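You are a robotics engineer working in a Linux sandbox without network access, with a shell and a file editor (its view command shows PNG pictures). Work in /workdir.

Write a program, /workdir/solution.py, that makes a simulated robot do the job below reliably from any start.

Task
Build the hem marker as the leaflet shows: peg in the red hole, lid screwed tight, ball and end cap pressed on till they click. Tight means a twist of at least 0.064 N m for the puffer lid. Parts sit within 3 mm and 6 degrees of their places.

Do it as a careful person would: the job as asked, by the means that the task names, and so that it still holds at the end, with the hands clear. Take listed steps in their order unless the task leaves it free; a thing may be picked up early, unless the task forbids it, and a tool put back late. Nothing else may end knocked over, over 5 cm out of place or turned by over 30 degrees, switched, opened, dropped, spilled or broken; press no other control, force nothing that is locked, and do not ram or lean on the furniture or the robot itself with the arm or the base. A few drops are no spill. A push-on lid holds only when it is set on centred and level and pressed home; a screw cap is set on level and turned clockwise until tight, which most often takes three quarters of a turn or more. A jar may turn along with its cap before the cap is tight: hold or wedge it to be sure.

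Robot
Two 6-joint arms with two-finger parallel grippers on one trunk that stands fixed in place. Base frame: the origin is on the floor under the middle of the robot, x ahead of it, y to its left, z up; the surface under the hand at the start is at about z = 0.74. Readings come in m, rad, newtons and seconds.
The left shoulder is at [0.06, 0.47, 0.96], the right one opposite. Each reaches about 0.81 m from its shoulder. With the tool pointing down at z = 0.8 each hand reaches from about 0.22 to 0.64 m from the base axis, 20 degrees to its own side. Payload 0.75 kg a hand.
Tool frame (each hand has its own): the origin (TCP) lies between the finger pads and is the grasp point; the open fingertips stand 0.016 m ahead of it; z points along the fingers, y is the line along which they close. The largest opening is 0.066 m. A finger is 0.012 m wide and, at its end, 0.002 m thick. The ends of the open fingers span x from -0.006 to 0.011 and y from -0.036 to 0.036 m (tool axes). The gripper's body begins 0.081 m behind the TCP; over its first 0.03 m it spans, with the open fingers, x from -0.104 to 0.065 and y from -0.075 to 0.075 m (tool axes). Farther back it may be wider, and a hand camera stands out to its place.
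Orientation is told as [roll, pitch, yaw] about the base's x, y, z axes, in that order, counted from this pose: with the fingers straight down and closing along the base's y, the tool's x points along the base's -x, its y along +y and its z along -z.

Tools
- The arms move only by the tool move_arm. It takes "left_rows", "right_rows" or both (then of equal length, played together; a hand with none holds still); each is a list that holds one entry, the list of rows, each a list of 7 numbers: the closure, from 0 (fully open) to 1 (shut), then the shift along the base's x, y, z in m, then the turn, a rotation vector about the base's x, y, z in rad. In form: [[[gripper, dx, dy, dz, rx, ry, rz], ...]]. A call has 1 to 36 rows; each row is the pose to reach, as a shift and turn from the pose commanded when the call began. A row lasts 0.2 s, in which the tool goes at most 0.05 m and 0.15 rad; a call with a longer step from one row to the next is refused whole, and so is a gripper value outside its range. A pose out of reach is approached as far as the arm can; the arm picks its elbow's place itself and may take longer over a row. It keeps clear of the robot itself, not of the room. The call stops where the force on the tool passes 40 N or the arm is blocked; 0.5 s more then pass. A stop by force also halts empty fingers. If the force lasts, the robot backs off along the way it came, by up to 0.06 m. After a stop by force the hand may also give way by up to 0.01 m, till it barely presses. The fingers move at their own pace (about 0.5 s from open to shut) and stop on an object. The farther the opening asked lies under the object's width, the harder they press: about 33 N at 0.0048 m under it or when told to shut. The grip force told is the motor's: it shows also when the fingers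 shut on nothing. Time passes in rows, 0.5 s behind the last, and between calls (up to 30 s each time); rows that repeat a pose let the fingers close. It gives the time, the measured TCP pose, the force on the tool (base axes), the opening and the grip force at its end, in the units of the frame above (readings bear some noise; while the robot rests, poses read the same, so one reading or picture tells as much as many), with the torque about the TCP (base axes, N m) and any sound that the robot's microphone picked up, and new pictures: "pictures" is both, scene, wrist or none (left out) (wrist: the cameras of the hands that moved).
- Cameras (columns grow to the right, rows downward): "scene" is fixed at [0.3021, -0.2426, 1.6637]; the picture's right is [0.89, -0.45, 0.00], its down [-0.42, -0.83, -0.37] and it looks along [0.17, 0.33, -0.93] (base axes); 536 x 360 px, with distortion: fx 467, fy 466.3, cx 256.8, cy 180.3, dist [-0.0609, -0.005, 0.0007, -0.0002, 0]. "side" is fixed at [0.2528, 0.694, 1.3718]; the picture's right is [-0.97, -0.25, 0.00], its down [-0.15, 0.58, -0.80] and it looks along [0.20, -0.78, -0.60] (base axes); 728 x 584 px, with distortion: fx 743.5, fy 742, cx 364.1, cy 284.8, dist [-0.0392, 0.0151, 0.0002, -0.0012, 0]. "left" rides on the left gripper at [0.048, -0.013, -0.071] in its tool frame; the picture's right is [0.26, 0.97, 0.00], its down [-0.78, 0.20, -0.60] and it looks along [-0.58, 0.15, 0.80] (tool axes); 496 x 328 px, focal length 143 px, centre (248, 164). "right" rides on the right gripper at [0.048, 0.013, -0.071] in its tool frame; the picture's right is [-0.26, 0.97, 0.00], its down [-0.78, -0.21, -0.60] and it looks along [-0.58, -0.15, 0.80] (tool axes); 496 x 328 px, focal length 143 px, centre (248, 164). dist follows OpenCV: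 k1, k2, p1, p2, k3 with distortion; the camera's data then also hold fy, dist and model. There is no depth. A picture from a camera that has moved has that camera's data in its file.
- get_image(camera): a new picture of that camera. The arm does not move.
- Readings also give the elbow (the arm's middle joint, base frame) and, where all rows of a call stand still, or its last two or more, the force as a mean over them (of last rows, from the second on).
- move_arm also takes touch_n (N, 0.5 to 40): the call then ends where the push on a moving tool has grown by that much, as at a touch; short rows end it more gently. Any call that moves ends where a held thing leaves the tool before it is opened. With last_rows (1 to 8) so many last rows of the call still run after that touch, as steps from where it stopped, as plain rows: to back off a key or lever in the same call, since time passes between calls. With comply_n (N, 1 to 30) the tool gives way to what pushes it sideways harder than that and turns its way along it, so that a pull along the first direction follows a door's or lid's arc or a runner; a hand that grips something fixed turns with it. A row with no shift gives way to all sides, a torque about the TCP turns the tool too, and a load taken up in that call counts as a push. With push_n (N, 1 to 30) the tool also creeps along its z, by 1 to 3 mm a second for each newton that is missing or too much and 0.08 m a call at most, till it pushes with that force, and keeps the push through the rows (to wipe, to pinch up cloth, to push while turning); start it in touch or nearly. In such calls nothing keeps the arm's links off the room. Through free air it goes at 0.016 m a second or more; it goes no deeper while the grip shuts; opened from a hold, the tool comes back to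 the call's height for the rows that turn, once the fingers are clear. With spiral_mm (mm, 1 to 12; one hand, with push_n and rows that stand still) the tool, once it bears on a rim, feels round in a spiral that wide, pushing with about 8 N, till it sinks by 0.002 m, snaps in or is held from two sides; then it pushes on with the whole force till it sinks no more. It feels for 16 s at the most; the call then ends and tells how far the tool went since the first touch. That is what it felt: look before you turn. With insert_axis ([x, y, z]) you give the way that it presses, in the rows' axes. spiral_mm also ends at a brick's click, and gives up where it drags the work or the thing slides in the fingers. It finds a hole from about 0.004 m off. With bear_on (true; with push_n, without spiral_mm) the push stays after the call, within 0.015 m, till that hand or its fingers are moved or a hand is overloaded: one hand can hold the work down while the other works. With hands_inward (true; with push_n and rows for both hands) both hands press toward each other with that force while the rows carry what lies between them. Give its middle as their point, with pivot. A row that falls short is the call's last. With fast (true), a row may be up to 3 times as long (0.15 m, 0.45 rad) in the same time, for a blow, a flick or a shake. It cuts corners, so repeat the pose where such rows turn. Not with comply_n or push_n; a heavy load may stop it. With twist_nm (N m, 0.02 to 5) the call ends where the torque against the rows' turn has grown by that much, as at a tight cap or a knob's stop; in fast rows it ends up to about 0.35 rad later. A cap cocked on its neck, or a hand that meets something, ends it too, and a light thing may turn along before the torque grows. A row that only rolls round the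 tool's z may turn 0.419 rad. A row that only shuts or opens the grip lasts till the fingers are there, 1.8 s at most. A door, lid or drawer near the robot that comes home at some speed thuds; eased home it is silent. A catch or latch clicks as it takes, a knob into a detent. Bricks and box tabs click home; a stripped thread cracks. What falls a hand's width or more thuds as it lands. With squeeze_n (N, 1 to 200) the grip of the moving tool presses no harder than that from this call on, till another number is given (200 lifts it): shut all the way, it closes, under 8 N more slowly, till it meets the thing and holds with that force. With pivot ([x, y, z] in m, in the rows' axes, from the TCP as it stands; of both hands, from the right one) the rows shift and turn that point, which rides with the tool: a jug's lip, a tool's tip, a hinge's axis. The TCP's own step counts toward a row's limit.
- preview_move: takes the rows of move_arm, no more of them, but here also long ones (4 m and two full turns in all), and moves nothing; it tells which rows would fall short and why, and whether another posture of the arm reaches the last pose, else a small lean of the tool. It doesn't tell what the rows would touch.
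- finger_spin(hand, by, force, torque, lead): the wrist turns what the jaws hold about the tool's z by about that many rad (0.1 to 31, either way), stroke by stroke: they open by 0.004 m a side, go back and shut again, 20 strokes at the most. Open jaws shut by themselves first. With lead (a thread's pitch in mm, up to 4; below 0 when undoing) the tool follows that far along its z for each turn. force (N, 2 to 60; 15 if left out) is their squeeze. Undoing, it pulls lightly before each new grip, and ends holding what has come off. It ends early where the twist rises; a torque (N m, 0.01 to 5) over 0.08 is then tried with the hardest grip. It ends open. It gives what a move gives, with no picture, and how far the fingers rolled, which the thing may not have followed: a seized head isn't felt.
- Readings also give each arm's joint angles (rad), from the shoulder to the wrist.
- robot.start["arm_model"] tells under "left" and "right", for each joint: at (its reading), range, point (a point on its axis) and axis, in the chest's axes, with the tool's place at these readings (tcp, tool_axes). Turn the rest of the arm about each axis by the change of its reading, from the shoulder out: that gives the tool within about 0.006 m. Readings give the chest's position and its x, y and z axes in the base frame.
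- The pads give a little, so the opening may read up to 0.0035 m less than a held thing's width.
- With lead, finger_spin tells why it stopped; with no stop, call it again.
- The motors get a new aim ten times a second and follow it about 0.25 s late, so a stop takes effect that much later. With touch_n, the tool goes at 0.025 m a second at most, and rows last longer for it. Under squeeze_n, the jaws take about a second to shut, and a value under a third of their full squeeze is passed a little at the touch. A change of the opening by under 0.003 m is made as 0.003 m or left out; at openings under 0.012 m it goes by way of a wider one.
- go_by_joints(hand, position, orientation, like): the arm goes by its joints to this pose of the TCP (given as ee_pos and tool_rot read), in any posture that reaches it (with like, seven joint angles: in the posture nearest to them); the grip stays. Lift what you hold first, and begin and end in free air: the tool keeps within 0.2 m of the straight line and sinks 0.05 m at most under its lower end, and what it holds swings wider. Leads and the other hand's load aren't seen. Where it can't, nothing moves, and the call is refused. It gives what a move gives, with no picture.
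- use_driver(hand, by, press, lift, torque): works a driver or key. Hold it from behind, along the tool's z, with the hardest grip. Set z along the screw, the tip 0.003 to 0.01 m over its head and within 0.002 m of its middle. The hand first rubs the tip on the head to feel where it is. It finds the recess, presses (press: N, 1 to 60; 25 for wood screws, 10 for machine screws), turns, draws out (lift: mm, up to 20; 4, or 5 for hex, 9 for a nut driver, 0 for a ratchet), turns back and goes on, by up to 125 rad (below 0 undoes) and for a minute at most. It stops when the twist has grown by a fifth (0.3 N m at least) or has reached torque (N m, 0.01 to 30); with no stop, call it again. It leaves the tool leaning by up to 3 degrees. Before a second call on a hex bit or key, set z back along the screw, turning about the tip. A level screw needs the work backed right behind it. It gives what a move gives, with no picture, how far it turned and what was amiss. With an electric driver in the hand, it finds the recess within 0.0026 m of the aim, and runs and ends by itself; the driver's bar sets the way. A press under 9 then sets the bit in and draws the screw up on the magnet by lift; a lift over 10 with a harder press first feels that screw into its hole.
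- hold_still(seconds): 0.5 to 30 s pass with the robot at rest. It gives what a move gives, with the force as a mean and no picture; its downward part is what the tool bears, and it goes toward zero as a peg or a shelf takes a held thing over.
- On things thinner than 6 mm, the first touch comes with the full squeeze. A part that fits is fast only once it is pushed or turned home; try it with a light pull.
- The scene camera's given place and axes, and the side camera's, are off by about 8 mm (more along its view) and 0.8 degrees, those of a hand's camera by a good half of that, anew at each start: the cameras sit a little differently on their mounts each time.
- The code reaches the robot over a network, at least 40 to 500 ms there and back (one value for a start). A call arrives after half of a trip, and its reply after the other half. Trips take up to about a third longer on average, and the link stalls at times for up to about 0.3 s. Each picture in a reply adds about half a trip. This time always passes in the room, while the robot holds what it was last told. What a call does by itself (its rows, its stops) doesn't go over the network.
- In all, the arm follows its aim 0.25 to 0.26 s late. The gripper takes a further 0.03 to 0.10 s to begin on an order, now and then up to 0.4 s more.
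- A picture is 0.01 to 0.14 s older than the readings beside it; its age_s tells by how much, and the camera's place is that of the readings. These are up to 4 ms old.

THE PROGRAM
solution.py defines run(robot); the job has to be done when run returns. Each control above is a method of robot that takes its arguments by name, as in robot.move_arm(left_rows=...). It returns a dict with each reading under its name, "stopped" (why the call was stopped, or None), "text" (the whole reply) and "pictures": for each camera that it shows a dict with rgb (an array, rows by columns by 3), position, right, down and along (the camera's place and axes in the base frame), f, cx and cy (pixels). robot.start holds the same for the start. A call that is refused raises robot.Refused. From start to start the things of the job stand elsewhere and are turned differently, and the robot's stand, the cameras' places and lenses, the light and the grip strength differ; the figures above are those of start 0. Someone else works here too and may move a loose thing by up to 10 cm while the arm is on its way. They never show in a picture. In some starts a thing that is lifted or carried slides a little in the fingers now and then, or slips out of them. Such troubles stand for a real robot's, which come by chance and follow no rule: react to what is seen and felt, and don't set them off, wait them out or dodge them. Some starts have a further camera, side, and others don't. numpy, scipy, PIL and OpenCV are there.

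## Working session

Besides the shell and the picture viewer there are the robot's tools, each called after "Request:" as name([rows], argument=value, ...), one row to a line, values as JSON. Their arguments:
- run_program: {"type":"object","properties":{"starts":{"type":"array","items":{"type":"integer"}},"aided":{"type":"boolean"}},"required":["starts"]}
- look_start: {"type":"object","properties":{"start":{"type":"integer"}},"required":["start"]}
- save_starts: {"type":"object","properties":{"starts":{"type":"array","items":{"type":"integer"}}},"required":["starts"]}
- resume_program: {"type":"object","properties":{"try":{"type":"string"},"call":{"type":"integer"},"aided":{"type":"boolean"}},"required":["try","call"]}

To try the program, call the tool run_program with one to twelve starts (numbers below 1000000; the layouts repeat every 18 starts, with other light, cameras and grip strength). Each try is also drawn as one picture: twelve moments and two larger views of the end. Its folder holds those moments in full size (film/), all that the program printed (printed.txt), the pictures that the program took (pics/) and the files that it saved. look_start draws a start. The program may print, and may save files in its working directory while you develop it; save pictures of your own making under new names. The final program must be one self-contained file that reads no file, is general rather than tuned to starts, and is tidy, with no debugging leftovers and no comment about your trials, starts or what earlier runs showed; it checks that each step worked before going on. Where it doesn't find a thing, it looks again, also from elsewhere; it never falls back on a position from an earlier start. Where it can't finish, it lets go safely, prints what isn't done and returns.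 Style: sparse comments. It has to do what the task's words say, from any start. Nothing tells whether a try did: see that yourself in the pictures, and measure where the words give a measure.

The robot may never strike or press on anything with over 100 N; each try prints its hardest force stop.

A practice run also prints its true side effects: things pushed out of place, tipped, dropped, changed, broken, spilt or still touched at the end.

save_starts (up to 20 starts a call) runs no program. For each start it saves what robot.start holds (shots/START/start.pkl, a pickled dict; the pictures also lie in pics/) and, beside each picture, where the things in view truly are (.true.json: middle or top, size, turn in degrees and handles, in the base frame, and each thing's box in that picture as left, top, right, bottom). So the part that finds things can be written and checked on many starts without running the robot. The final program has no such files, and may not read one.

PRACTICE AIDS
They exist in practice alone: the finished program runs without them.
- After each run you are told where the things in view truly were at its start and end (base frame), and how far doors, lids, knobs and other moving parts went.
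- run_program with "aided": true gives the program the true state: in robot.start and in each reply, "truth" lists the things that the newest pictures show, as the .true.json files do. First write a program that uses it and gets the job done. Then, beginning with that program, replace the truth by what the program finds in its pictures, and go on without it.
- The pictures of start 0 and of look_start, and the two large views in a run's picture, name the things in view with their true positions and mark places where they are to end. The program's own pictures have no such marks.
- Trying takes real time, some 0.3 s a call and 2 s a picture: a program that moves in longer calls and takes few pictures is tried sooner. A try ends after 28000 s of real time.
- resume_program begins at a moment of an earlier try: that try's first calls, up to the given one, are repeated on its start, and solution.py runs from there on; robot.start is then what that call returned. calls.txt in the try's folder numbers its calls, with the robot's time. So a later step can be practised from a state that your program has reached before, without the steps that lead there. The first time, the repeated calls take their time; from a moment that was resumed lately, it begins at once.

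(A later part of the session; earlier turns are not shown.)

```bash
cd /workdir && cat src/a_geometry.py src/b_shapes.py
```

```text
import cv2
import numpy as np
from scipy.ndimage import distance_transform_edt
from scipy.sparse.csgraph import dijkstra
from scipy.spatial import ConvexHull

cv2.setNumThreads(1)

MM = 1e-3
DEG = np.pi / 180
EX, EY, EZ = np.eye(3)
TABLE = 0.74


class Trouble(Exception):
    pass


# ---------------------------------------------------------------- geometry

def unit(v):
    return np.asarray(v, float) / np.linalg.norm(v)


def norm(v):
    return np.linalg.norm(v, axis=-1)


def ramp(x, lo, hi):
    return np.clip((x - lo) / (hi - lo), 0, 1)


def skew(v):
    return np.array([[0, -v[2], v[1]], [v[2], 0, -v[0]], [-v[1], v[0], 0]])


def turn(v):
    return cv2.Rodrigues(np.asarray(v, float))[0]


def rotvec(R):
    v = np.array([R[2, 1] - R[1, 2], R[0, 2] - R[2, 0], R[1, 0] - R[0, 1]]) / 2
    s, c = np.linalg.norm(v), (R[0, 0] + R[1, 1] + R[2, 2] - 1) / 2
    if c < -0.999:
        return cv2.Rodrigues(np.ascontiguousarray(R))[0].ravel()
    return v * (np.arctan2(s, c) / s) if s > 1e-9 else v


def frame(p=(0, 0, 0), R=None):
    T = np.eye(4)
    T[:3, 3] = p
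    if R is not None:
        T[:3, :3] = R
    return T


def about(axis, angle):
    """Poses that turn by each angle about a coordinate axis."""
    angle = np.asarray(angle, float)
    T = np.zeros(angle.shape + (4, 4))
    i, j = (axis + 1) % 3, (axis + 2) % 3
    T[..., axis, axis] = T[..., 3, 3] = 1
    T[..., i, i] = T[..., j, j] = np.cos(angle)
    T[..., j, i] = np.sin(angle)
    T[..., i, j] = -T[..., j, i]
    return T


def at(x, y, z):
    return frame(np.array([x, y, z]) * MM)


def inv(T):
    return frame(-T[:3, :3].T @ T[:3, 3], T[:3, :3].T)


def apply(T, X):
    return np.asarray(X) @ T[:3, :3].T + T[:3, 3]


def nudge(T, xi):
    return T @ frame(xi[:3], turn(xi[3:]))


def gap(A, B):
    D = inv(A) @ B
    return np.r_[D[:3, 3], rotvec(D[:3, :3])]


def offset(A, B):
    """The shift and turn from A to B in the base's axes."""
    return np.r_[B[:3, 3] - A[:3, 3], rotvec(B[:3, :3] @ A[:3, :3].T)]


def blend(A, B, t):
    return nudge(A, gap(A, B) * t)


def shifted(T, d):
    T = np.array(T)
    T[..., :3, 3] += d
    return T


def turned(T, v, pivot):
    R = turn(v)
    return frame(pivot - R @ pivot, R) @ T


def heading(v):
    return np.arctan2(v[1], v[0])


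def wrap(a):
    return (a + np.pi) % (2 * np.pi) - np.pi


def swing(a, b):
    """The smallest rotation that takes direction a to direction b."""
    n = np.cross(a, b)
    s = np.linalg.norm(n)
    if s < 1e-9:
        return np.eye(3) if a @ b > 0 else turn(np.pi * unit(np.cross(a, np.roll(a, 1) + (0.1, 0.2, 0.3))))
    return turn(n / s * np.arctan2(s, a @ b))


class Solid:
    """A convex piece of a shape."""

    def __init__(self, points, colour, creases=True, outlined=True):
        self.points, self.colour = np.asarray(points, float), colour
        hull = ConvexHull(self.points)
        normals = hull.equations[:, :3]
        self.planes = hull.equations[np.unique(hull.equations.round(6) + 0.0, axis=0, return_index=True)[1]]
        face, k = np.nonzero(hull.neighbors > np.arange(len(normals))[:, None])
        n1, n2 = normals[face], normals[hull.neighbors[face, k]]
        bend = (n1 * n2).sum(1)
        keep = (bend < 0.9999) & outlined
        self.ends = np.c_[hull.simplices[face, (k + 1) % 3], hull.simplices[face, (k + 2) % 3]][keep]
        self.n1, self.n2, self.sharp = n1[keep], n2[keep], (bend[keep] < 0.6) & creases
        self.centre = (self.points.min(0) + self.points.max(0)) / 2
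        self.radius, self.volume = norm(self.points - self.centre).max(), hull.volume

    def edges(self, eye):
        """Vertex pairs of the edges that face the eye, and which of them are outline."""
        to_eye = eye - self.points[self.ends[:, 0]]
        f1, f2 = (self.n1 * to_eye).sum(1) > 0, (self.n2 * to_eye).sum(1) > 0
        use = (f1 != f2) | (self.sharp & f1)
        return self.ends[use], (f1 != f2)[use]

    def hides(self, eye, X, grow):
        """Which of the points X lie behind or in this solid, seen from the eye."""
        ray = X - eye
        t = np.clip(ray @ (self.centre - eye) / (ray * ray).sum(1), 0, 1)
        near = np.linalg.norm(eye + ray * t[:, None] - self.centre, axis=1) < self.radius + 2 * max(grow, 0)
        if near.any():
            room = grow - self.planes[:, :3] @ eye - self.planes[:, 3]
            rate = ray[near] @ self.planes[:, :3].T
            cross = room / np.where(np.abs(rate) < 1e-12, 1e-12, rate)
            enter = np.where(rate < 0, cross, 0).max(1)
            near[near] = enter < np.where(rate >= 0, cross, 1).min(1).clip(max=1)
        return near

    def distance(self, X):
        return (X @ self.planes[:, :3].T + self.planes[:, 3]).max(1)


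class Mark:
    """A closed line on a flat face: a label's border or the rim of a hole."""

    def __init__(self, points, normal, colour=None):
        self.points, self.normal, self.colour = np.asarray(points, float), np.asarray(normal, float), colour
        self.centre = self.points.mean(0)
        self.radius = norm(self.points - self.centre).max()
        n = np.arange(len(self.points))
        self.ends = np.c_[n, np.roll(n, -1)]

    def edges(self, eye):
        facing = self.normal @ unit(eye - self.centre) > 0.25
        ends = self.ends if facing else self.ends[:0]
        return ends, np.full(len(ends), self.colour is not None)


class Bulk:
    """The distance field of a shape, for keeping clear of it."""

    def __init__(self, shape, cell=1.5 * MM, pad=24 * MM):
        self.shape, self.cell, self.pad = shape, cell, pad
        solids = [piece for piece in shape if isinstance(piece, Solid)]
        self.corners = np.vstack([solid.points for solid in solids])
        self.centre = (self.corners.min(0) + self.corners.max(0)) / 2
        self.radius = norm(self.corners - self.centre).max()
        self.origin = self.corners.min(0) - pad
        inside = np.zeros(np.ceil((np.ptp(self.corners, axis=0) + 2 * pad) / cell).astype(int) + 1, bool)
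        for solid in solids:
            lo, hi = self.cells(solid.points.min(0)), self.cells(solid.points.max(0)) + 1
            for layer in np.mgrid[tuple(map(slice, lo, hi))].reshape(3, hi[0] - lo[0], -1).transpose(1, 2, 0):
                inside[tuple(layer.T)] |= solid.distance(self.origin + layer * cell) < cell / 4
        self.field = ((distance_transform_edt(~inside) - distance_transform_edt(inside) + inside - 0.25) * cell).astype(np.float32)

    def cells(self, X):
        return ((X - self.origin) / self.cell + 0.5).astype(int)

    def distance(self, X):
        return self.field.take(np.ravel_multi_index(self.cells(X).T, self.field.shape, mode='clip'))

    def skin(self, spacing):
        points = np.vstack([self.corners, self.origin + np.argwhere(np.abs(self.field) < self.cell / 2) * self.cell])
        points = points[self.distance(points) > -self.cell]
        return points[np.unique(np.floor(points / spacing), axis=0, return_index=True)[1]]


def hull(points, colour='black', **options):
    return Solid(np.array(points) * MM, colour, **options)


def box(x, y, z, colour='black', **options):
    return hull([(a, b, c) for a in x for b in y for c in z], colour, **options)


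def circle(r, z, n=24):
    a = (np.arange(n) + 0.5) * 2 * np.pi / n
    r = r * (1 + (np.pi / n) ** 2 / 3)
    return np.c_[r * np.cos(a), r * np.sin(a), np.full(n, z)] * MM


def lathe(profile, colour, n=24, **options):
    return Solid(np.vstack([circle(r, z, n) for r, z in profile]), colour, **options)


def oblong(x, y, z, colour=None):
    return Mark(np.array([(x[0], y[0], z), (x[1], y[0], z), (x[1], y[1], z), (x[0], y[1], z)]) * MM, EZ, colour)


def both(v, mid=0.0):
    return mid - v, mid + v


# ---------------------------------------------------------------- shapes (mm)

class Kind:
    """A part: its shape, the ways to hold it and the ways it can lie."""

    def __init__(self, colour, shape, holds=(), round_=False, cell=1.6 * MM):
        self.colour, self.shape, self.round = colour, shape, round_
        self.bulk = Bulk(shape, cell, 20 * MM + 3 * cell)
        self.skin = self.bulk.skin(5 * cell)
        solids = [piece for piece in shape if isinstance(piece, Solid)]
        self.weight_centre = np.average([s.centre for s in solids], axis=0, weights=[s.volume for s in solids])
        self.rests = self.resting_poses()
        self.grasps = [g for hold in holds for g in self.grasps_of(*hold)]

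    def resting_poses(self):
        planes = Solid(self.bulk.corners, None).planes
        height = -planes[:, :3] @ self.weight_centre - planes[:, 3]
        under = self.weight_centre + planes[:, :3] * height[:, None]
        downs = []
        for n in planes[(under @ planes[:, :3].T + planes[:, 3]).max(1) < 1e-6, :3]:
            n = np.array([np.hypot(*n[:2]), 0, n[2]]) if self.round else n
            if all(n @ known < 0.99 for known in downs):
                downs.append(n)
        return [self.laid(frame(R=swing(n, -EZ))) for n in sorted(downs, key=lambda n: n[2])]

    def laid(self, T):
        """The pose T moved up or down until the part touches the table."""
        return shifted(T, EZ * (TABLE - apply(T, self.bulk.corners)[:, 2].min()))

    def steadiness(self, T):
        """The slope on which it would tip over, lying like T."""
        X = apply(T, self.bulk.corners) - apply(T, self.weight_centre)
        feet = X[X[:, 2] < X[:, 2].min() + 0.1 * MM]
        return (feet @ circle(1 / MM, 0).T).max(0).min() / -feet[0, 2]

    def alike(self, T, count=18):
        """The poses that look like T and may differ in how the part can be taken from the table."""
        if not self.round:
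            return T[None]
        if abs(T[2, 2]) > 0.95:
            return T @ about(2, np.arange(count) * 2 * np.pi / count)
        return T @ about(2, heading(T[2]) + np.array([0, np.pi]))

    def grasps_of(self, point, across, width, cost=0.0, fits=True):
        point, y, width = np.array(point) * MM, turn(EZ * across * DEG) @ EX, width * MM
        for lean in np.arange(0, 181 if self.round else 360, 12) * DEG:
            z = turn(y * lean) @ -EZ
            for roll in (1, -1):
                for depth in (12, 7):
                    T = frame(point, np.c_[np.cross(y, z) * roll, y * roll, z]) @ at(-3, 0, -depth)
                    shut, wide = (self.bulk.distance(apply(T, hand_points(w))).min() for w in (width, width + 12 * MM))
                    if shut > -1.6 * MM and wide > 2.5 * MM:
                        yield Grasp(T, width, point, cost + 0.04 * (depth - 7), fits)


class Grasp:
    def __init__(self, T, width, point, cost, fits):
        self.T, self.width, self.point, self.cost, self.fits = T, width, point, cost, fits


def finger_shape(side):
    def face(*points):
        return [(x, (17 - z) * 0.1, z) for x, z in points]

    def piece(points):
        return hull(np.array(points) * (1, side, 1), creases=False)

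    knuckle = [(17 + 9.6 * np.cos(a), -50.1 + 9.6 * np.sin(a)) for a in np.arange(16) * np.pi / 8]
    return [piece(face((-1.9, 16.2), (7.8, 16), (-20.6, -55.6), (-26.8, -53.9))
                  + [(-1.9, 2.4, 16.2), (-20.6, 27, -55.6), (-26.8, 27, -53.9), (-12.3, 23.4, -34.7), (-20, 23.4, -34.7)]),
            piece(face((8, 16.2), (-1.9, 16.2), (10.5, -43.7), (18.7, -36.8))
                  + [(8, 2.4, 16.2), (-1.9, 2.4, 16.2), (18.7, 25.6, -36.8), (10.5, 25.6, -43.7)]),
            piece(face(*knuckle) + [(x, 27, z) for x, z in knuckle]),
            piece([(x, y, z) for x in (-19.2, 18.9) for y in (8, 27) for z in (-55.6, -82)])]


def screw_holes(side):
    ring = circle(1.1, 0, 12)[:, [0, 2, 1]]
    return [Mark((ring + np.array([x, 7.95, -62.2]) * MM) * (1, side, 1), -side * EY, 'void') for x in (-12.2, 0, 12.1)]


def palm_shape():
    return [hull([(x, y * w, z) for x in both(23) for y in (-1, 1) for w, z in ((75, -81), (75, -100), (36, -135))]),
            box(both(24), both(30), (-165, -110)), box(both(28), both(28), (-225, -160)),
            hull([(x, y, z) for y in both(24) for x, z in ((-106, -117), (-93, -93), (-50, -116), (-63, -141))]),
            box((-60, -20), both(14), (-140, -118)), box((44, 65), both(23), (-90, -68)),
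            hull([(x, y * w, z) for y in (-1, 1) for x, w, z in ((50, 17, -76), (50, 17, -86), (18, 4, -90), (18, 4, -100))])]


def hand_points(width):
    return np.vstack([PALM_SKIN, FINGER_SKIN + EY * width / 2, (FINGER_SKIN + EY * width / 2) * (1, -1, 1)])


FINGERS = {side: Bulk(finger_shape(side)) for side in (1, -1)}
PALM = Bulk(palm_shape(), 4 * MM, 40 * MM)
FOREARM = Bulk([box((-40, 320), both(35), both(35))], 7 * MM, 50 * MM)
UPPER_ARM = [box((0, 340), both(45), both(65))]
PALM_SKIN, FOREARM_SKIN = PALM.skin(20 * MM), FOREARM.skin(45 * MM)
FINGER_SKIN = np.vstack([[p for p in FINGERS[1].skin(4 * MM) if p[2] > -2 * MM],
                         [p for p in FINGERS[1].skin(11 * MM) if p[2] <= -2 * MM]])
HAND_MARGIN = np.clip(-0.1 * hand_points(0)[:, 2], 0, 10 * MM)


def make_kinds():
    def hole(r, z, colour=None):
        return Mark(circle(r, 0, 16)[:, [0, 2, 1]] + np.array([0, -5.8, z]) * MM, -EY, colour)

    plate = [(x * (50.2 + 14.8 * np.cos(a)), y * (30.2 + 14.8 * np.sin(a)), z)
             for x in (-1, 1) for y in (-1, 1) for a in np.linspace(0, np.pi / 2, 5) for z in (0, 4.2)]
    bulb = [(20.3 * np.sin(a), 31.2 - 21.4 * np.cos(a)) for a in np.linspace(0.15, np.pi - 0.15, 16)]
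    return {
        'leaflet': Kind('white', [
            hull([(x, y, z) for y in both(210) for x, z in ((0, 3.5), (5, 0), (193, 262), (188, 265))], 'white'),
            hull([(x, y, z) for y in both(195) for x, z in ((10, 0), (193, 0), (193, 255))], 'white', outlined=False)], cell=6 * MM),
        'foot': Kind('navy', [
            hull(plate, 'navy'), box(both(60.2), both(40.2), (3.2, 14.1), 'navy'), box(both(14.9, -20), both(11), (14.1, 39), 'navy'),
            oblong(both(10, -20), both(6), 39), oblong(both(25.2, 28), both(8.2, -22), 14.1, 'wood')],
            [((-20, 0, 27), 0, 30), ((-13, 0, 28), 90, 22, 0.5)], cell=2 * MM),
        'rest': Kind('wood', [
            box(both(18), both(60), (0, 3), 'wood'), box(both(18), (-55, -43), (3, 14), 'wood'), box(both(18), (43, 55), (3, 14), 'wood')], cell=2 * MM),
        'rule': Kind('wood', [
            box(both(9.9), both(5.8), (0, 190.3), 'wood'), lathe([(2.8, 189), (2.8, 198)], 'brass', 12),
            hole(2.6, 49.1), hole(2.6, 74.1), hole(2.6, 99.1), hole(5.75, 74.1, 'red')],
            [((0, 0, 95), 0, 20), ((0, 0, 80), 0, 20, 0.2), ((0, 0, 110), 0, 20, 0.3), ((0, 0, 95), 90, 12, 0.3)]),
        'peg': Kind('red', [
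            lathe([(7.7, 0), (7.7, 12)], 'red'), lathe([(4, 11), (4, 18.1)], 'steel', 16),
            lathe([(2.4, 17), (2.4, 40.8), (1.4, 42.3)], 'steel', 12, creases=False)],
            [((0, 0, 7), 90, 15.6)], True),
        'slider': Kind('black', [
            box(both(13.7), both(9.6), (0, 41.4)), box(both(18.2, 58.1), both(18.2), (0, 19.3)), box((12.7, 41), both(5), (0.2, 15)),
            oblong(both(10.2), both(6.15), 41.4), oblong(both(15.3, 58.1), both(15.3), 19.3)],
            [((4, 0, 26), 90, 19.2), ((0, 0, 30), 0, 27.4, 0.2), ((52, 0, 11), 90, 36.4, 0.6)]),
        'puffer': Kind('white', [
            box(both(14.8), both(14.8), (0, 34.4), 'white'), lathe([(10.9, 33.4), (10.9, 43.4)], 'white'), Mark(circle(8.2, 43.4), EZ),
            hull([(x, s * y, z) for x, y in ((14.3, 3.3), (35.9, 10.8)) for s in (-1, 1) for z in (25.5, 30.1)], 'brass')],
            [((0, 0, 29), 90, 29.6)] + [((0, 0, 42), a, 21.8, 1.0) for a in (0, 45, 135)]),
        'cartridge': Kind('sky', [lathe([(5.9, 0), (7.15, 2), (7.15, 40.8), (5.3, 43.4)], 'sky', creases=False)],
            [((0, 0, 37), 90, 14.3), ((0, 0, 22), 90, 14.3, 0.2, False)], True),
        'lid': Kind('black', [lathe([(15, 0), (15, 18.3)], 'black', 32), lathe([(3.1, 17), (3.1, 28)], 'brass', 12, creases=False)],
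            [((0, 0, 10.5), 90, 30)], True),
        'ball': Kind('orange', [
            lathe(bulb, 'orange', 32, creases=False), lathe([(8.55, 1), (8.55, 14)], 'orange', creases=False),
            lathe([(9.3, 0), (9.3, 3.4)], 'orange', creases=False)],
            [((0, 0, 31), 90, 40.6)], True),
        'cap': Kind('brass', [lathe([(10.7, 0), (10.7, 11.9), (7, 13.7), (3, 14.6)], 'brass', creases=False)],
            [((0, 0, 7.5), 90, 21.4)], True)}
```

```bash
cd /workdir && cat src/c_vision.py src/d_kinematics.py
```

```text
# ---------------------------------------------------------------- pictures

TABLE_RGB = np.array([95., 121., 99.])


def sample(image, uv):
    flat = np.asarray(uv, np.float32).reshape(-1, 2)
    pad = 256 - len(flat) % 256
    grid = np.vstack([flat, np.zeros((pad, 2), np.float32)]).reshape(-1, 256, 2)
    out = cv2.remap(image, grid, None, cv2.INTER_LINEAR, borderMode=cv2.BORDER_REPLICATE)
    return out.reshape((-1,) + image.shape[2:])[:len(flat)].reshape(np.shape(uv)[:-1] + image.shape[2:])


def camera_pose(picture):
    u, _, vt = np.linalg.svd(np.array([picture[k] for k in ('right', 'down', 'along')], float).T)
    return frame(picture['position'], u @ vt)


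class Body:
    """A shape that rides on a node; one that is not fitted only hides others."""

    def __init__(self, shape, node, local=np.eye(4), fitted=True, grow=0.3 * MM):
        self.shape, self.node, self.local, self.fitted, self.grow = shape, node, local, fitted, grow

    def world(self):
        return self.node.world() @ self.local


class View:
    """A picture, undistorted and balanced on the green table, and the bodies that may show in it."""

    def __init__(self, picture, camera, bodies, table):
        rgb = np.asarray(picture['rgb'])[..., :3].astype(np.float32)
        self.f = np.array([picture['f'], picture.get('fy', picture['f'])], float)
        self.c = np.array([picture['cx'], picture['cy']], float) - 0.5
        if picture.get('dist') is not None:
            K = np.array([[self.f[0], 0, self.c[0]], [0, self.f[1], self.c[1]], [0, 0, 1]])
            rgb = cv2.undistort(rgb, K, np.asarray(picture['dist'], float))
        self.camera, self.bodies, self.size = camera, bodies, np.array(rgb.shape[1::-1])
        Xc = apply(inv(camera.world()), table)
        uv = self.pixels(Xc)
        u, v = uv[self.inside(uv) & (Xc[:, 2] > 0.03)].astype(int).T
        bare = rgb[v, u][self.unexplained()[v, u] > 0]
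        if len(bare) > 150:
            camera.gain = (TABLE_RGB / np.median(bare + 1, axis=0)).astype(np.float32)
        self.rgb = rgb * camera.gain
        soft = cv2.GaussianBlur(self.rgb, (0, 0), 0.6) + 8
        self.light = np.log(soft.sum(2) / np.float32(TABLE_RGB.sum() + 24))
        self.red, self.blue = np.log(soft[..., 0] / soft[..., 1]), np.log(soft[..., 2] / soft[..., 1])
        self.maps = {}

    def like(self, colour):
        """How well each pixel fits a colour, from 0 to 1."""
        if colour not in self.maps:
            l, a, b = self.light, self.red, self.blue
            self.maps[colour] = {
                'table': lambda: ramp(np.hypot(a + 0.22, b + 0.18), 0.19, 0.11) * ramp(l, -1.1, -0.8),
                'navy': lambda: ramp(b, -0.04, 0.14) * ramp(a, -0.04, -0.16),
                'sky': lambda: ramp(b, 0.0, 0.22) * ramp(a, -0.28, -0.45) * ramp(l, -0.75, -0.45),
                'wood': lambda: ramp(a, -0.1, 0.1) * ramp(a, 0.55, 0.4) * ramp(b, -0.2, -0.42),
                'brass': lambda: ramp(a, -0.14, 0.06) * ramp(a, 0.6, 0.45) * ramp(b, -0.22, -0.55),
                'red': lambda: ramp(a, 0.1, 0.6) * ramp(b + 0.45 * a, -0.2, 0.1),
                'orange': lambda: ramp(a, 0.2, 0.65) * ramp(b, 0.0, -0.2),
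                'white': lambda: self.like('steel') * ramp(l, -0.45, 0.0),
                'steel': lambda: ramp(np.hypot(a, b), 0.24, 0.13),
                'void': lambda: ramp(cv2.medianBlur((l * 60 + 160).clip(0, 255).astype(np.uint8), 21) / 60 - 160 / 60 - l, 0.08, 0.4),
                'black': lambda: ramp(l, -0.3, -0.65) * ramp(np.hypot(a, b), 0.28, 0.16),
            }[colour]().astype(np.float32)
        return self.maps[colour]

    def pixels(self, Xc):
        return Xc[..., :2] / np.maximum(Xc[..., 2:], 1e-4) * self.f + self.c

    def project(self, X):
        return self.pixels(apply(inv(self.camera.world()), X))

    def inside(self, uv, border=3):
        return ((uv > border) & (uv < self.size - 1 - border)).all(-1)

    def unexplained(self):
        """1 where no known body covers the picture."""
        mask, to_camera = np.ones(self.size[::-1], np.uint8), inv(self.camera.world())
        for body in self.bodies:
            for piece in body.shape:
                Xc = apply(to_camera @ body.world(), piece.points)
                if Xc[:, 2].min() > 0.01:
                    cv2.fillConvexPoly(mask, cv2.convexHull(self.pixels(Xc).round().astype(np.int32)), 0)
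        return cv2.erode(mask, np.ones((3, 3)))

    def outlines(self, mover=None):
        """The visible outlines of all fitted bodies, or of those that a given node moves in the picture."""
        eye, screens = self.camera.world()[:3, 3], []
        for body in self.bodies:
            T = body.world()
            screens += [(body, piece, inv(T), apply(T, piece.centre) - eye) for piece in body.shape if isinstance(piece, Solid)]
        rays, radii = np.array([s[3] for s in screens]), np.array([s[1].radius + 2 * s[0].grow for s in screens])
        found = []
        for body in self.bodies:
            if not body.fitted or mover and body.node.rides_on(mover) == self.camera.rides_on(mover):
                continue
            outline = Outline(self, body.shape, body.world(), body)
            if outline.weight.sum() >= 4:
                X = apply(body.world(), outline.X)
                middle = X.mean(0) - eye
                apart = np.arccos(np.clip(rays @ unit(middle) / norm(rays), -1, 1))
                near = (apart < half_angle(radii, rays) + half_angle(norm(X - X.mean(0)).max(), middle))
                seen = np.ones(len(X), bool)
                for k in np.nonzero(near & (norm(rays) - radii < norm(X - eye).max()))[0]:
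                    owner, piece, N, _ = screens[k]
                    hidden = piece.hides(apply(N, eye), apply(N, X), -0.1 * MM if owner is body else owner.grow)
                    seen &= ~hidden | (owner is body and outline.piece == body.shape.index(piece))
                outline.keep(seen)
            if outline.weight.sum() >= 4:
                found.append(outline)
        return found


def half_angle(radius, ray):
    return np.where(radius < norm(ray), np.arcsin(np.minimum(radius / norm(ray), 1)), np.pi)


class Outline:
    """Points along the edges of a shape as a view should show them, and where they are found."""

    def __init__(self, view, shape, T, body=None, spacing=2.0):
        self.view, self.shape, self.body = view, shape, body
        M = inv(view.camera.world()) @ T
        eye, edges = inv(M)[:3, 3], []
        for k, piece in enumerate(shape):
            ends, rim = piece.edges(eye)
            edges.append(np.c_[piece.points[ends].reshape(-1, 6), np.tile([*piece.centre, k], (len(rim), 1)), rim])
        edges = np.vstack(edges)
        a, b = apply(M, edges[:, :3]), apply(M, edges[:, 3:6])
        length = norm(view.pixels(a) - view.pixels(b))
        count = np.where(np.maximum(a[:, 2], b[:, 2]) > 0.01, np.clip(np.round(length / spacing), 1, 70), 0).astype(int)
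        i = np.repeat(np.arange(len(edges)), count)
        t = (np.arange(len(i)) - np.repeat(np.cumsum(count) - count, count) + 0.5) / count[i]
        self.along = edges[i, 3:6] - edges[i, :3]
        self.X = edges[i, :3] + self.along * t[:, None]
        self.inward, self.piece, self.rim = edges[i, 6:9] - self.X, edges[i, 9].astype(int), edges[i, 10] > 0
        self.weight = np.minimum(length[i] / count[i] / spacing, 1)
        self.place(T)
        self.target, self.trust, self.noise = self.uv, np.zeros(len(i)), 1.0
        self.keep((self.depth > 0.015) & view.inside(self.uv))

    def keep(self, which):
        for name in ('X', 'along', 'inward', 'piece', 'rim', 'weight', 'uv', 'depth', 'normal', 'target', 'trust'):
            setattr(self, name, getattr(self, name)[which])

    def place(self, T):
        M = inv(self.view.camera.world()) @ T
        Xc = apply(M, np.array([self.X, self.X + self.along * 1e-3, self.X + self.inward * 1e-3]))
        self.uv, along, inward = self.view.pixels(Xc)
        normal = (along - self.uv)[:, ::-1] * (1, -1) / (norm(along - self.uv)[:, None] + 1e-12)
        self.normal = normal * np.where((normal * (inward - self.uv)).sum(1) > 0, -1, 1)[:, None]
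        self.depth = Xc[0, :, 2]

    def contrast(self, uv, reach=1.4, which=slice(None)):
        """At places uv (points by candidates by 2): how much more of its colour lies inside than outside."""
        out = np.zeros(uv.shape[:2], np.float32)
        colours, rim = np.array([str(piece.colour) for piece in self.shape])[self.piece[which]], self.rim[which]
        for colour in set(colours[rim]):
            i = rim & (colours == colour)
            step, like = self.normal[which][i, None] * reach, self.view.like(colour)
            out[i] = sample(like, uv[i] - step) - sample(like, uv[i] + step)
        return out

    def sparse(self, most=120):
        pick = np.nonzero(self.rim)[0]
        return pick[::len(pick) // most + 1]

    def slide(self, radius):
        """Finds the shift of the whole outline in the picture that fits its colours best."""
        pick, step = self.sparse(), max(1.0, radius / 12)
        self.trust, self.noise = np.zeros(len(self.X)), 2 + step
        if self.weight[pick].sum() < 3:
            return 0.0
        g = np.arange(-np.ceil(radius / step), np.ceil(radius / step) + 0.1) * step
        shifts = np.stack(np.meshgrid(g, g), -1).reshape(-1, 2)
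        fit = self.weight[pick] @ self.contrast(self.uv[pick, None] + shifts, 1.0 + 0.6 * step, pick) / self.weight[pick].sum()
        best = np.argmax(fit * (1 - 0.15 * (shifts ** 2).sum(1) / radius ** 2))
        self.target = self.uv + shifts[best]
        self.trust[pick] = self.weight[pick] * ramp(fit[best], 0.08, 0.25)
        return float(fit[best])

    def snap(self, radius):
        """Finds for each point the nearest fitting edge in the picture."""
        s = np.arange(-radius - 1, radius + 1.01, 0.5)
        line = self.uv[:, None] + self.normal[:, None] * s[:, None]
        side = self.normal[:, None, ::-1] * (0.7, -0.7)
        rgb = (sample(self.view.rgb, line + side) + sample(self.view.rgb, line - side)) / 2
        slope = norm(rgb[:, 2:] - rgb[:, :-2])
        before, mid, after = slope[:, :-2], slope[:, 1:-1], slope[:, 2:]
        s = s[2:-2]
        strength = ramp(mid / (rgb[:, 2:-2].mean(2) + 25), 0.03, 0.22) * (mid >= before) * (mid > after)
        match = np.where(self.rim[:, None], 0.35 + 0.65 * ramp(self.contrast(line[:, 2:-2]), -0.05, 0.45), 0.7)
        worth = np.sqrt(strength) * match
        i, k = np.arange(len(line)), np.argmax(worth * np.exp(-0.7 * (s / radius) ** 2), axis=1)
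        bend = np.minimum(before + after - 2 * mid, -1e-6)[i, k]
        self.target = self.uv + self.normal * (s[k] + 0.25 * np.clip((before - after)[i, k] / bend, -2, 2))[:, None]
        self.trust, self.noise = self.weight * worth[i, k], 0.7

    def misses(self):
        """The misses along the normals in pixels, and their change with a twist of the body about its origin."""
        view, C, T = self.view, self.view.camera.world(), self.body.world()
        Xc = apply(inv(C) @ T, self.X)
        g = self.normal * view.f / Xc[:, 2:]
        g = np.c_[g, -(g * Xc[:, :2]).sum(1) / Xc[:, 2]] @ C[:3, :3].T
        return ((view.pixels(Xc) - self.target) * self.normal).sum(1), np.c_[g, np.cross(self.X @ T[:3, :3].T, g)]

    def twist(self):
        origin = self.body.world()[:3, 3]
        return self.body.node.twist(origin) - self.view.camera.twist(origin)

    def doubt(self, cover):
        """By how many pixels the outline may be off."""
        J, G = self.misses()[1], self.twist()
        return np.sqrt(((J @ (G @ cover @ G.T)) * J).sum(1).max())

    def evidence(self, tolerance):
        """What the targets tell of the twist, allowing that the outline is a little swollen or displaced."""
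        miss, J = self.misses()
        w = self.trust / (1 + (miss / tolerance) ** 2) ** 2 / self.noise ** 2 / (1 + self.trust.sum() / 200)
        slack = np.hypot(0.2 * self.noise, 0.1 * MM * self.view.f[0] / self.depth.mean())
        J = np.c_[J, self.rim * 1.5, self.normal]
        H, e = J.T @ (J * w[:, None]), J.T @ (w * miss)
        K = H[:6, 6:] @ np.linalg.inv(H[6:, 6:] + np.eye(3) / slack ** 2)
        return H[:6, :6] - K @ H[6:, :6], e[:6] - K @ e[6:]

    def quality(self):
        """The share of the outline that lies on an edge of the picture."""
        hit = (np.abs(self.misses()[0]) < 0.9) & (self.trust > 0.25 * self.weight)
        share = self.weight * np.where(self.rim, 1, 0.3)
        return float(share @ hit / share.sum())


# ---------------------------------------------------------------- kinematics

JOINTS = [0, 1, 3, 4, 5, 6]
JOINT_AXES = (2, 1, 1, 0, 1, 0)
DOWN = np.diag([-1., 1., -1.])
FLANGE = frame(R=np.array([[0., 0, 1], [0, 1, 0], [-1, 0, 0]]))


def read_pose(reply, side):
    roll, pitch, yaw = reply[side + '_tool_rot']
    return frame(reply[side + '_ee_pos'], (about(2, yaw) @ about(1, pitch) @ about(0, roll))[:3, :3] @ DOWN)


class Kinematics:
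    """An arm as its motors report it. Angles: azimuth, shoulder, elbow, forearm roll, wrist bend, hand roll."""

    def __init__(self, start, side):
        model, chest = start['arm_model'][side], np.round(start['chest position'], 2)
        point = np.array(model['point'])[JOINTS] + chest
        tool = frame(np.array(model['tcp']) + chest, np.array(model['tool_axes']).T)
        self.shoulder = point[1]
        self.upper, self.fore, self.hand = np.linalg.norm(np.diff([*point[[1, 2, 4]], tool[:3, 3]], axis=0), axis=1)
        at = np.array(model['at'])[JOINTS]
        q = self.solve(tool)[0]
        if at[4] < 0:
            q = self.flipped(q)
        self.sign = np.sign((self.axes(self.links(q)) * np.array(model['axis'])[JOINTS]).sum(1))
        self.zero = wrap(q - self.sign * at)
        self.limits = np.sort(self.zero + self.sign * np.array(model['range'])[JOINTS].T, axis=0)

    @staticmethod
    def flipped(q):
        return np.r_[q[:3], wrap(q[3] + np.pi), -q[4], wrap(q[5] + np.pi)]

    def links(self, q):
        """The frames of the six links and of the tool."""
        q = np.asarray(q, float)
        T, out = frame(self.shoulder), []
        for k, length in enumerate((0, 0, self.upper, 0, self.fore, 0)):
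            T = T @ frame((length, 0, 0)) @ about(JOINT_AXES[k], q[..., k])
            out.append(T)
        return np.stack(out + [T @ frame((self.hand, 0, 0)) @ FLANGE], -3)

    def tool(self, q):
        return self.links(q)[..., 6, :, :]

    @staticmethod
    def axes(links):
        return links[range(6), :3, JOINT_AXES]

    def jacobian(self, q):
        links = self.links(q)
        axes = self.axes(links)
        return np.vstack([np.cross(axes, links[6, :3, 3] - links[:6, :3, 3]).T, axes.T])

    def solve(self, T):
        """Angles for tool poses, elbow up and wrist bent forward, and the wrist's distance from the shoulder."""
        d = T[..., :3, 3] - self.hand * T[..., :3, 2] - self.shoulder
        a, b, r = self.upper, self.fore, np.linalg.norm(d, axis=-1)
        azimuth = np.arctan2(d[..., 1], d[..., 0])
        shoulder = -np.arcsin(d[..., 2] / r) - np.arccos(np.clip((a * a + r * r - b * b) / (2 * a * r), -1, 1))
        elbow = np.arccos(np.clip((r * r - a * a - b * b) / (2 * a * b), -1, 1))
        M = about(1, -shoulder - elbow) @ about(2, -azimuth) @ T @ FLANGE.T
        return np.stack([azimuth, shoulder, elbow, np.arctan2(M[..., 1, 0], -M[..., 2, 0]),
                         np.arccos(np.clip(M[..., 0, 0], -1, 1)), np.arctan2(M[..., 0, 1], M[..., 0, 2])], -1), r

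    def read(self, reply, side):
        """The angles that agree best with the joint readings and the tool pose reading."""
        q = self.zero + self.sign * np.array(reply[side + '_joint angles'])[JOINTS]
        weight = 1 / np.array([0.12 * MM] * 3 + [0.9e-3] * 3)
        J = self.jacobian(q) * weight[:, None]
        miss = offset(self.tool(q), read_pose(reply, side)) * weight
        return q + np.linalg.solve(J.T @ J + np.eye(6) / 0.6e-3 ** 2, J.T @ miss)

    def load(self, q):
        """Roughly the torques that the arm's weight puts on its joints."""
        links = self.links(q)
        axes, torque = self.axes(links), np.zeros(6)
        for k, mass, at in ((1, 0.8, (0.2, 0, 0)), (2, 0.73, (0.19, 0, 0)), (4, 0.11, (0.03, 0, 0)), (6, 0.7, (-0.01, 0, -0.1))):
            n = min(k + 1, 6)
            torque[:n] += (axes[:n] * np.cross(apply(links[k], at) - links[:n, :3, 3], -9.81 * mass * EZ)).sum(1)
        return torque
```

```bash
cd /workdir && cat src/e_belief.py src/f_arm.py
```

```text
# ---------------------------------------------------------------- belief

class Node:
    """An uncertain pose, told in its parent's frame."""
    size = 6

    def __init__(self, belief, T, parent=None):
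        self.belief, self.T, self.parent = belief, T, parent
        self.slot = belief.enrol(self)

    def move(self, step):
        self.T = nudge(self.T, step)

    def slope(self):
        return np.eye(6)

    def world(self):
        return self.parent.world() @ self.T if self.parent else self.T

    def rides_on(self, other):
        return self is other or bool(self.parent and self.parent.rides_on(other))

    def twist(self, point):
        """How a point of it shifts and turns in the base's axes with each unknown."""
        G = self.parent.twist(point) if self.parent else np.zeros((6, len(self.belief.cover)))
        G[:, self.slot] = lever(self.world(), point) @ self.slope()
        return G

    def play(self, shift, twist, axes=np.eye(3), pivot=None):
        """The ways it may move, given as spreads along and about some axes."""
        T = self.world()
        spread = np.r_[np.broadcast_to(shift, 3) * MM, np.broadcast_to(twist, 3) * DEG]
        return np.linalg.solve(lever(T, T[:3, 3] if pivot is None else pivot), np.kron(np.eye(2), axes) * spread)

    def loosen(self, play, afresh=False):
        if afresh:
            self.belief.cover[self.slot] = self.belief.cover[:, self.slot] = 0
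        self.belief.cover[self.slot, self.slot] += play @ play.T

    def attach(self, parent):
        T, F = self.world(), np.eye(len(self.belief.cover))
        G = self.twist(T[:3, 3]) - (parent.twist(T[:3, 3]) if parent else 0)
        F[self.slot] = np.linalg.solve(lever(T, T[:3, 3]), G)
        self.belief.cover = F @ self.belief.cover @ F.T
        self.parent = parent
        self.put(T)

    def put(self, T):
        self.T = inv(self.parent.world()) @ T if self.parent else T


def lever(T, point):
    """Takes a twist in the frame T to the shift and turn at a point, in the base's axes."""
    L = np.zeros((6, 6))
    L[:3, :3] = L[3:, 3:] = T[:3, :3]
    L[:3, 3:] = skew(T[:3, 3] - point) @ T[:3, :3]
    return L


class Camera(Node):
    def __init__(self, belief, T, shift, twist, parent=None):
        super().__init__(belief, T, parent)
        self.gain = np.ones(3, np.float32)
        self.loosen(self.play(shift, twist, self.world()[:3, :3]))


class Part(Node):
    def __init__(self, belief, name, kind):
        super().__init__(belief, np.eye(4))
        self.name, self.kind, self.known = name, kind, False

    def centre(self):
        return apply(self.world(), self.kind.bulk.centre)

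    def loosen(self, play, afresh=False):
        super().loosen(play * np.r_[np.ones(5), not self.kind.round][:, None], afresh)

    def sliding(self, shift, twist):
        return self.play((shift, shift, 0.1), (0.1, 0.1, twist), pivot=self.centre())


class Hand(Node):
    """Where a tool truly is: the motors' readings corrected for joint offsets, flex, the arm's seat and a wobble."""
    size = 24
    SPREAD = np.r_[20, 20, 25, 55, 35, 35, 0, 4, 5, 15, 15, 15, 5, 5, 5, 9, 9, 9] * 1e-3
    WOBBLE = np.r_[[0.35 * MM] * 3, [0.12 * DEG] * 3]

    def __init__(self, belief, kinematics, q):
        super().__init__(belief, np.eye(4))
        self.kinematics, self.fault, self.q, self.load = kinematics, np.zeros(24), q, kinematics.load(q)
        self.loosen(np.diag(np.r_[self.SPREAD, self.WOBBLE]))
        self.move(0)

    def move(self, step):
        self.fault = self.fault + step
        self.seat = shifted(turned(np.eye(4), self.fault[15:18], self.kinematics.shoulder), self.fault[12:15])
        self.wobble = nudge(np.eye(4), self.fault[18:])
        self.angles = self.q + self.fault[:6] + self.fault[6:12] * self.load
        self.T = self.tool(self.angles)

    def slope(self):
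        J = self.kinematics.jacobian(self.angles)
        seat = lever(frame(self.kinematics.shoulder), self.T[:3, 3])
        return np.c_[np.kron(np.eye(2), self.T[:3, :3].T) @ np.c_[J, J * self.load, seat], np.eye(6)]

    def arrive(self, q, shaken=0.0):
        """Takes new readings. The farther it went, the less is left of the old wobble."""
        keep = np.exp(-norm(q - self.q) / 0.2 - 0.03)
        fade = np.ones(len(self.belief.cover))
        fade[self.slot][18:] = keep
        self.belief.cover *= np.outer(fade, fade)
        self.loosen(np.diag(np.r_[np.zeros(18), self.WOBBLE * np.sqrt(1 - keep ** 2 + shaken ** 2)]))
        self.q, self.load = q, self.kinematics.load(q)
        self.move(self.fault * (fade[self.slot] - 1))

    def links(self, angles):
        return self.seat @ self.kinematics.links(angles)

    def tool(self, angles):
        return self.links(angles)[..., 6, :, :] @ self.wobble

    def solve(self, T):
        return self.kinematics.solve(inv(self.seat) @ T @ inv(self.wobble))

    def reading(self, angles):
        q = angles - self.fault[:6]
        return q - self.fault[6:12] * self.kinematics.load(q)


class Belief:
    """All uncertain poses with their joint covariance, corrected by pictures."""

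    def __init__(self):
        self.nodes, self.cover = [], np.zeros((0, 0))

    def enrol(self, node):
        self.nodes.append(node)
        self.cover = np.pad(self.cover, (0, node.size))
        return slice(len(self.cover) - node.size, len(self.cover))

    def memory(self):
        return self.cover.copy(), [dict(vars(node)) for node in self.nodes]

    def recall(self, memory):
        self.cover = memory[0].copy()
        for node, fields in zip(self.nodes, memory[1]):
            vars(node).update(fields)

    def settle(self, outlines, tolerances, moved):
        """Two steps towards the poses that meet the targets; returns the covariance that would follow."""
        twists = [outline.twist() for outline in outlines]
        for _ in range(2):
            A, b = np.zeros_like(self.cover), np.zeros(len(moved))
            for outline, G, tolerance in zip(outlines, twists, tolerances):
                H, e = outline.evidence(tolerance)
                A += G.T @ H @ G
                b -= G.T @ e
            cover = np.linalg.solve(np.eye(len(b)) + self.cover @ A, self.cover)
            step = cover @ (b + A @ moved) - moved
            moved += step
            for node in self.nodes:
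                node.move(step[node.slot])
        return (cover + cover.T) / 2

    def fit(self, views):
        """Fits all poses to the views, coarsely by colour, then by edges; returns the outlines."""
        moved = np.zeros(len(self.cover))
        outlines = [outline for view in views for outline in view.outlines()]
        radii = np.minimum([2.6 * outline.doubt(self.cover) for outline in outlines], 48)
        if (radii > 4).any():
            while (radii > 4).any():
                for outline, radius in zip(outlines, radii):
                    outline.place(outline.body.world())
                    outline.slide(radius) if radius > 4 else outline.snap(3)
                self.settle(outlines, 0.7 * radii.clip(3), moved)
                radii = radii / 2.2
            outlines = [outline for view in views for outline in view.outlines()]
        for radius in (3.5, 2.5, 1.5, 1.5):
            for outline in outlines:
                outline.place(outline.body.world())
                outline.snap(radius)
            sound = [outline for outline in outlines if radius > 2 or outline.quality() > 0.3]
            cover = self.settle(sound, [0.6 * radius] * len(sound), moved)
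        self.cover = cover
        return outlines


def hunt(views, node, play, count=2000):
    """Searches widely for where a node's outlines fit the colours best; returns that fit."""
    rng, best = np.random.default_rng(0), 0.0
    for reach in (2.2, 1.6, 1.3):
        tries = rng.uniform(-1, 1, (count, play.shape[1])) @ play.T
        tries[0] = 0
        total, weight = np.zeros(count), 6.0
        for outline in [outline for view in views for outline in view.outlines(node)]:
            pick, G = outline.sparse(), outline.twist()[:, node.slot]
            if len(pick):
                T, C = outline.body.world(), outline.view.camera.world()
                twists = tries @ G.T
                arms = outline.X[pick] @ T[:3, :3].T
                swept = np.cross(twists[:, 3:], arms[:, None])
                X = T[:3, 3] + arms[:, None] + twists[:, :3] + swept + np.cross(twists[:, 3:], swept) / 2
                share = outline.weight[pick] * outline.weight[outline.rim].sum() / outline.weight[pick].sum()
                total += share @ outline.contrast(outline.view.pixels(apply(inv(C), X)), reach, pick)
                weight += share.sum()
        node.move(tries[np.argmax(total)])
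        play, count, best = play * 0.3, 400, float(total.max() / weight)
    return best


# ---------------------------------------------------------------- arms

FULL_WIDTH = 66 * MM


class Arm:
    """An arm with its hand and camera. Its joints sag and stick, so the aims lead the wanted angles."""
    SAG = np.array([0, -2.7, -2.5, -6, -6.5, 0]) * 1e-3

    def __init__(self, belief, start, side):
        self.side, self.kinematics = side, Kinematics(start, side)
        self.hand = Hand(belief, self.kinematics, self.kinematics.read(start, side))
        mount = inv(read_pose(start, side)) @ camera_pose(start['pictures'][side])
        self.camera = Camera(belief, mount, 4.5, 0.3, self.hand)
        self.aim, self.width, self.closure = self.hand.q, start[side + '_width'], 0.0
        self.drift, self.slack, self.way = np.zeros((3, 6))
        self.held = self.grasp = None
        self.home = frame((0.28, 1.04 * self.kinematics.shoulder[1], 1.04), DOWN)

    def band(self, q):
        """The least and the most by which the aim can differ from angles at rest."""
        load = self.kinematics.load(q)
        middle = self.SAG * load + self.drift
        half = np.maximum(np.array([5, 1.5 + 1.4 * abs(load[1]), 6.5, 2.4, 1.3, 5]) * 1e-3 + self.slack, 5e-4)
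        return middle - half, middle + half

    def aims_along(self, path):
        q, aim, aims = self.hand.q, self.aim, []
        for goal in map(self.hand.reading, path):
            lo, hi = self.band(goal)
            moves = np.abs(goal - q) > 2e-4
            aim = np.where(moves, goal + np.where(goal > q, hi, lo), np.clip(aim, q + lo, q + hi))
            if not aims:
                aims.append(aim - np.where(moves, goal - q, 0))
            q = np.where(moves, goal, q)
            aims.append(aim)
        return np.array(aims)

    def aims_to_shift(self, shift, point):
        """Aims that shift a point on the hand without asking for a turn, which the motors follow most finely."""
        kinematics, q = self.kinematics, self.hand.q
        lo, hi = self.band(q)
        slope = (lever(frame(self.hand.T[:3, 3]), point) @ kinematics.jacobian(self.hand.angles))[:3]
        back, asked = np.linalg.inv(kinematics.jacobian(self.aim))[:, :3], np.array(shift, float)
        for _ in range(150):
            aim = self.aim + back @ asked
            asked += 0.6 * (shift - slope @ (np.clip(q, aim - hi, aim - lo) - q))
        steps = 2 + int(norm(shift) / (3 * MM))
        return kinematics.solve(np.array([shifted(kinematics.tool(self.aim), asked * t) for t in ease(steps)]))[0]

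    def eased(self, path, pace):
        """Angles for each row along a path, starting and ending gently."""
        path = np.array(path)
        steps = np.linspace(0, len(path) - 1, 25)
        dense = np.array([np.interp(steps, range(len(path)), joint) for joint in path.T]).T
        cost = np.r_[0, np.cumsum(self.stride(dense) + 1e-9)]
        marks = ease(int(1.5 * cost[-1] / pace) + 2) * cost[-1]
        return np.array([np.interp(marks, cost, joint) for joint in dense.T]).T

    def stride(self, angles):
        """The steps between angles as shares of the longest row."""
        T = self.kinematics.tool(angles)
        turning = np.arccos(np.clip(((T[1:, :3, :3] * T[:-1, :3, :3]).sum((1, 2)) - 1) / 2, -1, 1))
        joints = np.abs(np.diff(angles, axis=0)).max(1)
        return np.max([norm(np.diff(T[:, :3, 3], axis=0)) / 0.048, turning / 0.145, joints / 0.2], axis=0)

    def note(self, reply, driven, free):
        """Takes new readings, and learns from how the joints followed through free air."""
        q, old = self.kinematics.read(reply, self.side), self.hand.q
        if driven and reply['stopped']:
            self.aim = q
        elif driven and free:
            lo, hi = self.band(q)
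            asked = np.clip(old, self.aim - hi, self.aim - lo) - old
            way = np.where(np.abs(asked) > 2e-4, np.sign(asked), np.sign(q - old) * (np.abs(q - old) > 1.5e-3))
            miss = (self.aim - q - np.where(way > 0, hi, lo)) * (way != 0)
            reverses = way * self.way < 0
            self.slack = self.slack + 0.15 * way * miss * reverses
            self.drift = self.drift + 0.5 * miss
            self.way = np.where(way != 0, way, self.way)
        self.hand.arrive(q, 0.0 if free else 1.0)
        self.width, self.force = reply[self.side + '_width'], np.array(reply[self.side + '_wrist_force'])

    def fingers(self, width=None):
        return [(FINGERS[side], frame(EY * side * (self.width if width is None else width) / 2)) for side in (1, -1)]

    def bulks(self, angles=None):
        links = self.hand.links(self.hand.angles if angles is None else angles)
        found = [(PALM, links[6]), (FOREARM, links[2])] + [(bulk, links[6] @ T) for bulk, T in self.fingers()]
        return found + ([(self.held.kind.bulk, links[6] @ self.held.T)] if self.held else [])

    def screens(self, own):
        """The bodies with which it hides things from a camera."""
        links = inv(self.hand.T) @ self.hand.links(self.hand.angles)
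        found = [Body(bulk.shape, self.hand, T, False, (1.2 if own else 2.5) * MM) for bulk, T in self.fingers()]
        if not own:
            found += [Body(shape, self.hand, links[k], False, 4 * MM) for shape, k in ((PALM.shape, 6), (FOREARM.shape, 2), (UPPER_ARM, 1))]
        return found

    def strain(self, T):
        """Angles for tool poses and how awkward they are; infinite where out of reach."""
        angles, reach = self.hand.solve(T)
        q, (lo, hi) = angles - self.hand.fault[:6], self.kinematics.limits
        spare = np.minimum(q - lo, hi - q).min(-1)
        cost = 2 * ramp(reach, 0.52, 0.578) ** 2 + 2 * ramp(q[..., 4], 0.65, 0.22) ** 2 + ramp(spare, 0.4, 0.05) ** 2
        return angles, np.where((reach < 0.578) & (q[..., 4] > 0.22) & (q[..., 4] < 1.95) & (spare > 0.05), cost, np.inf)


def ease(steps):
    t = np.arange(1, steps + 1) / steps
    return t * t * (3 - 2 * t)
```

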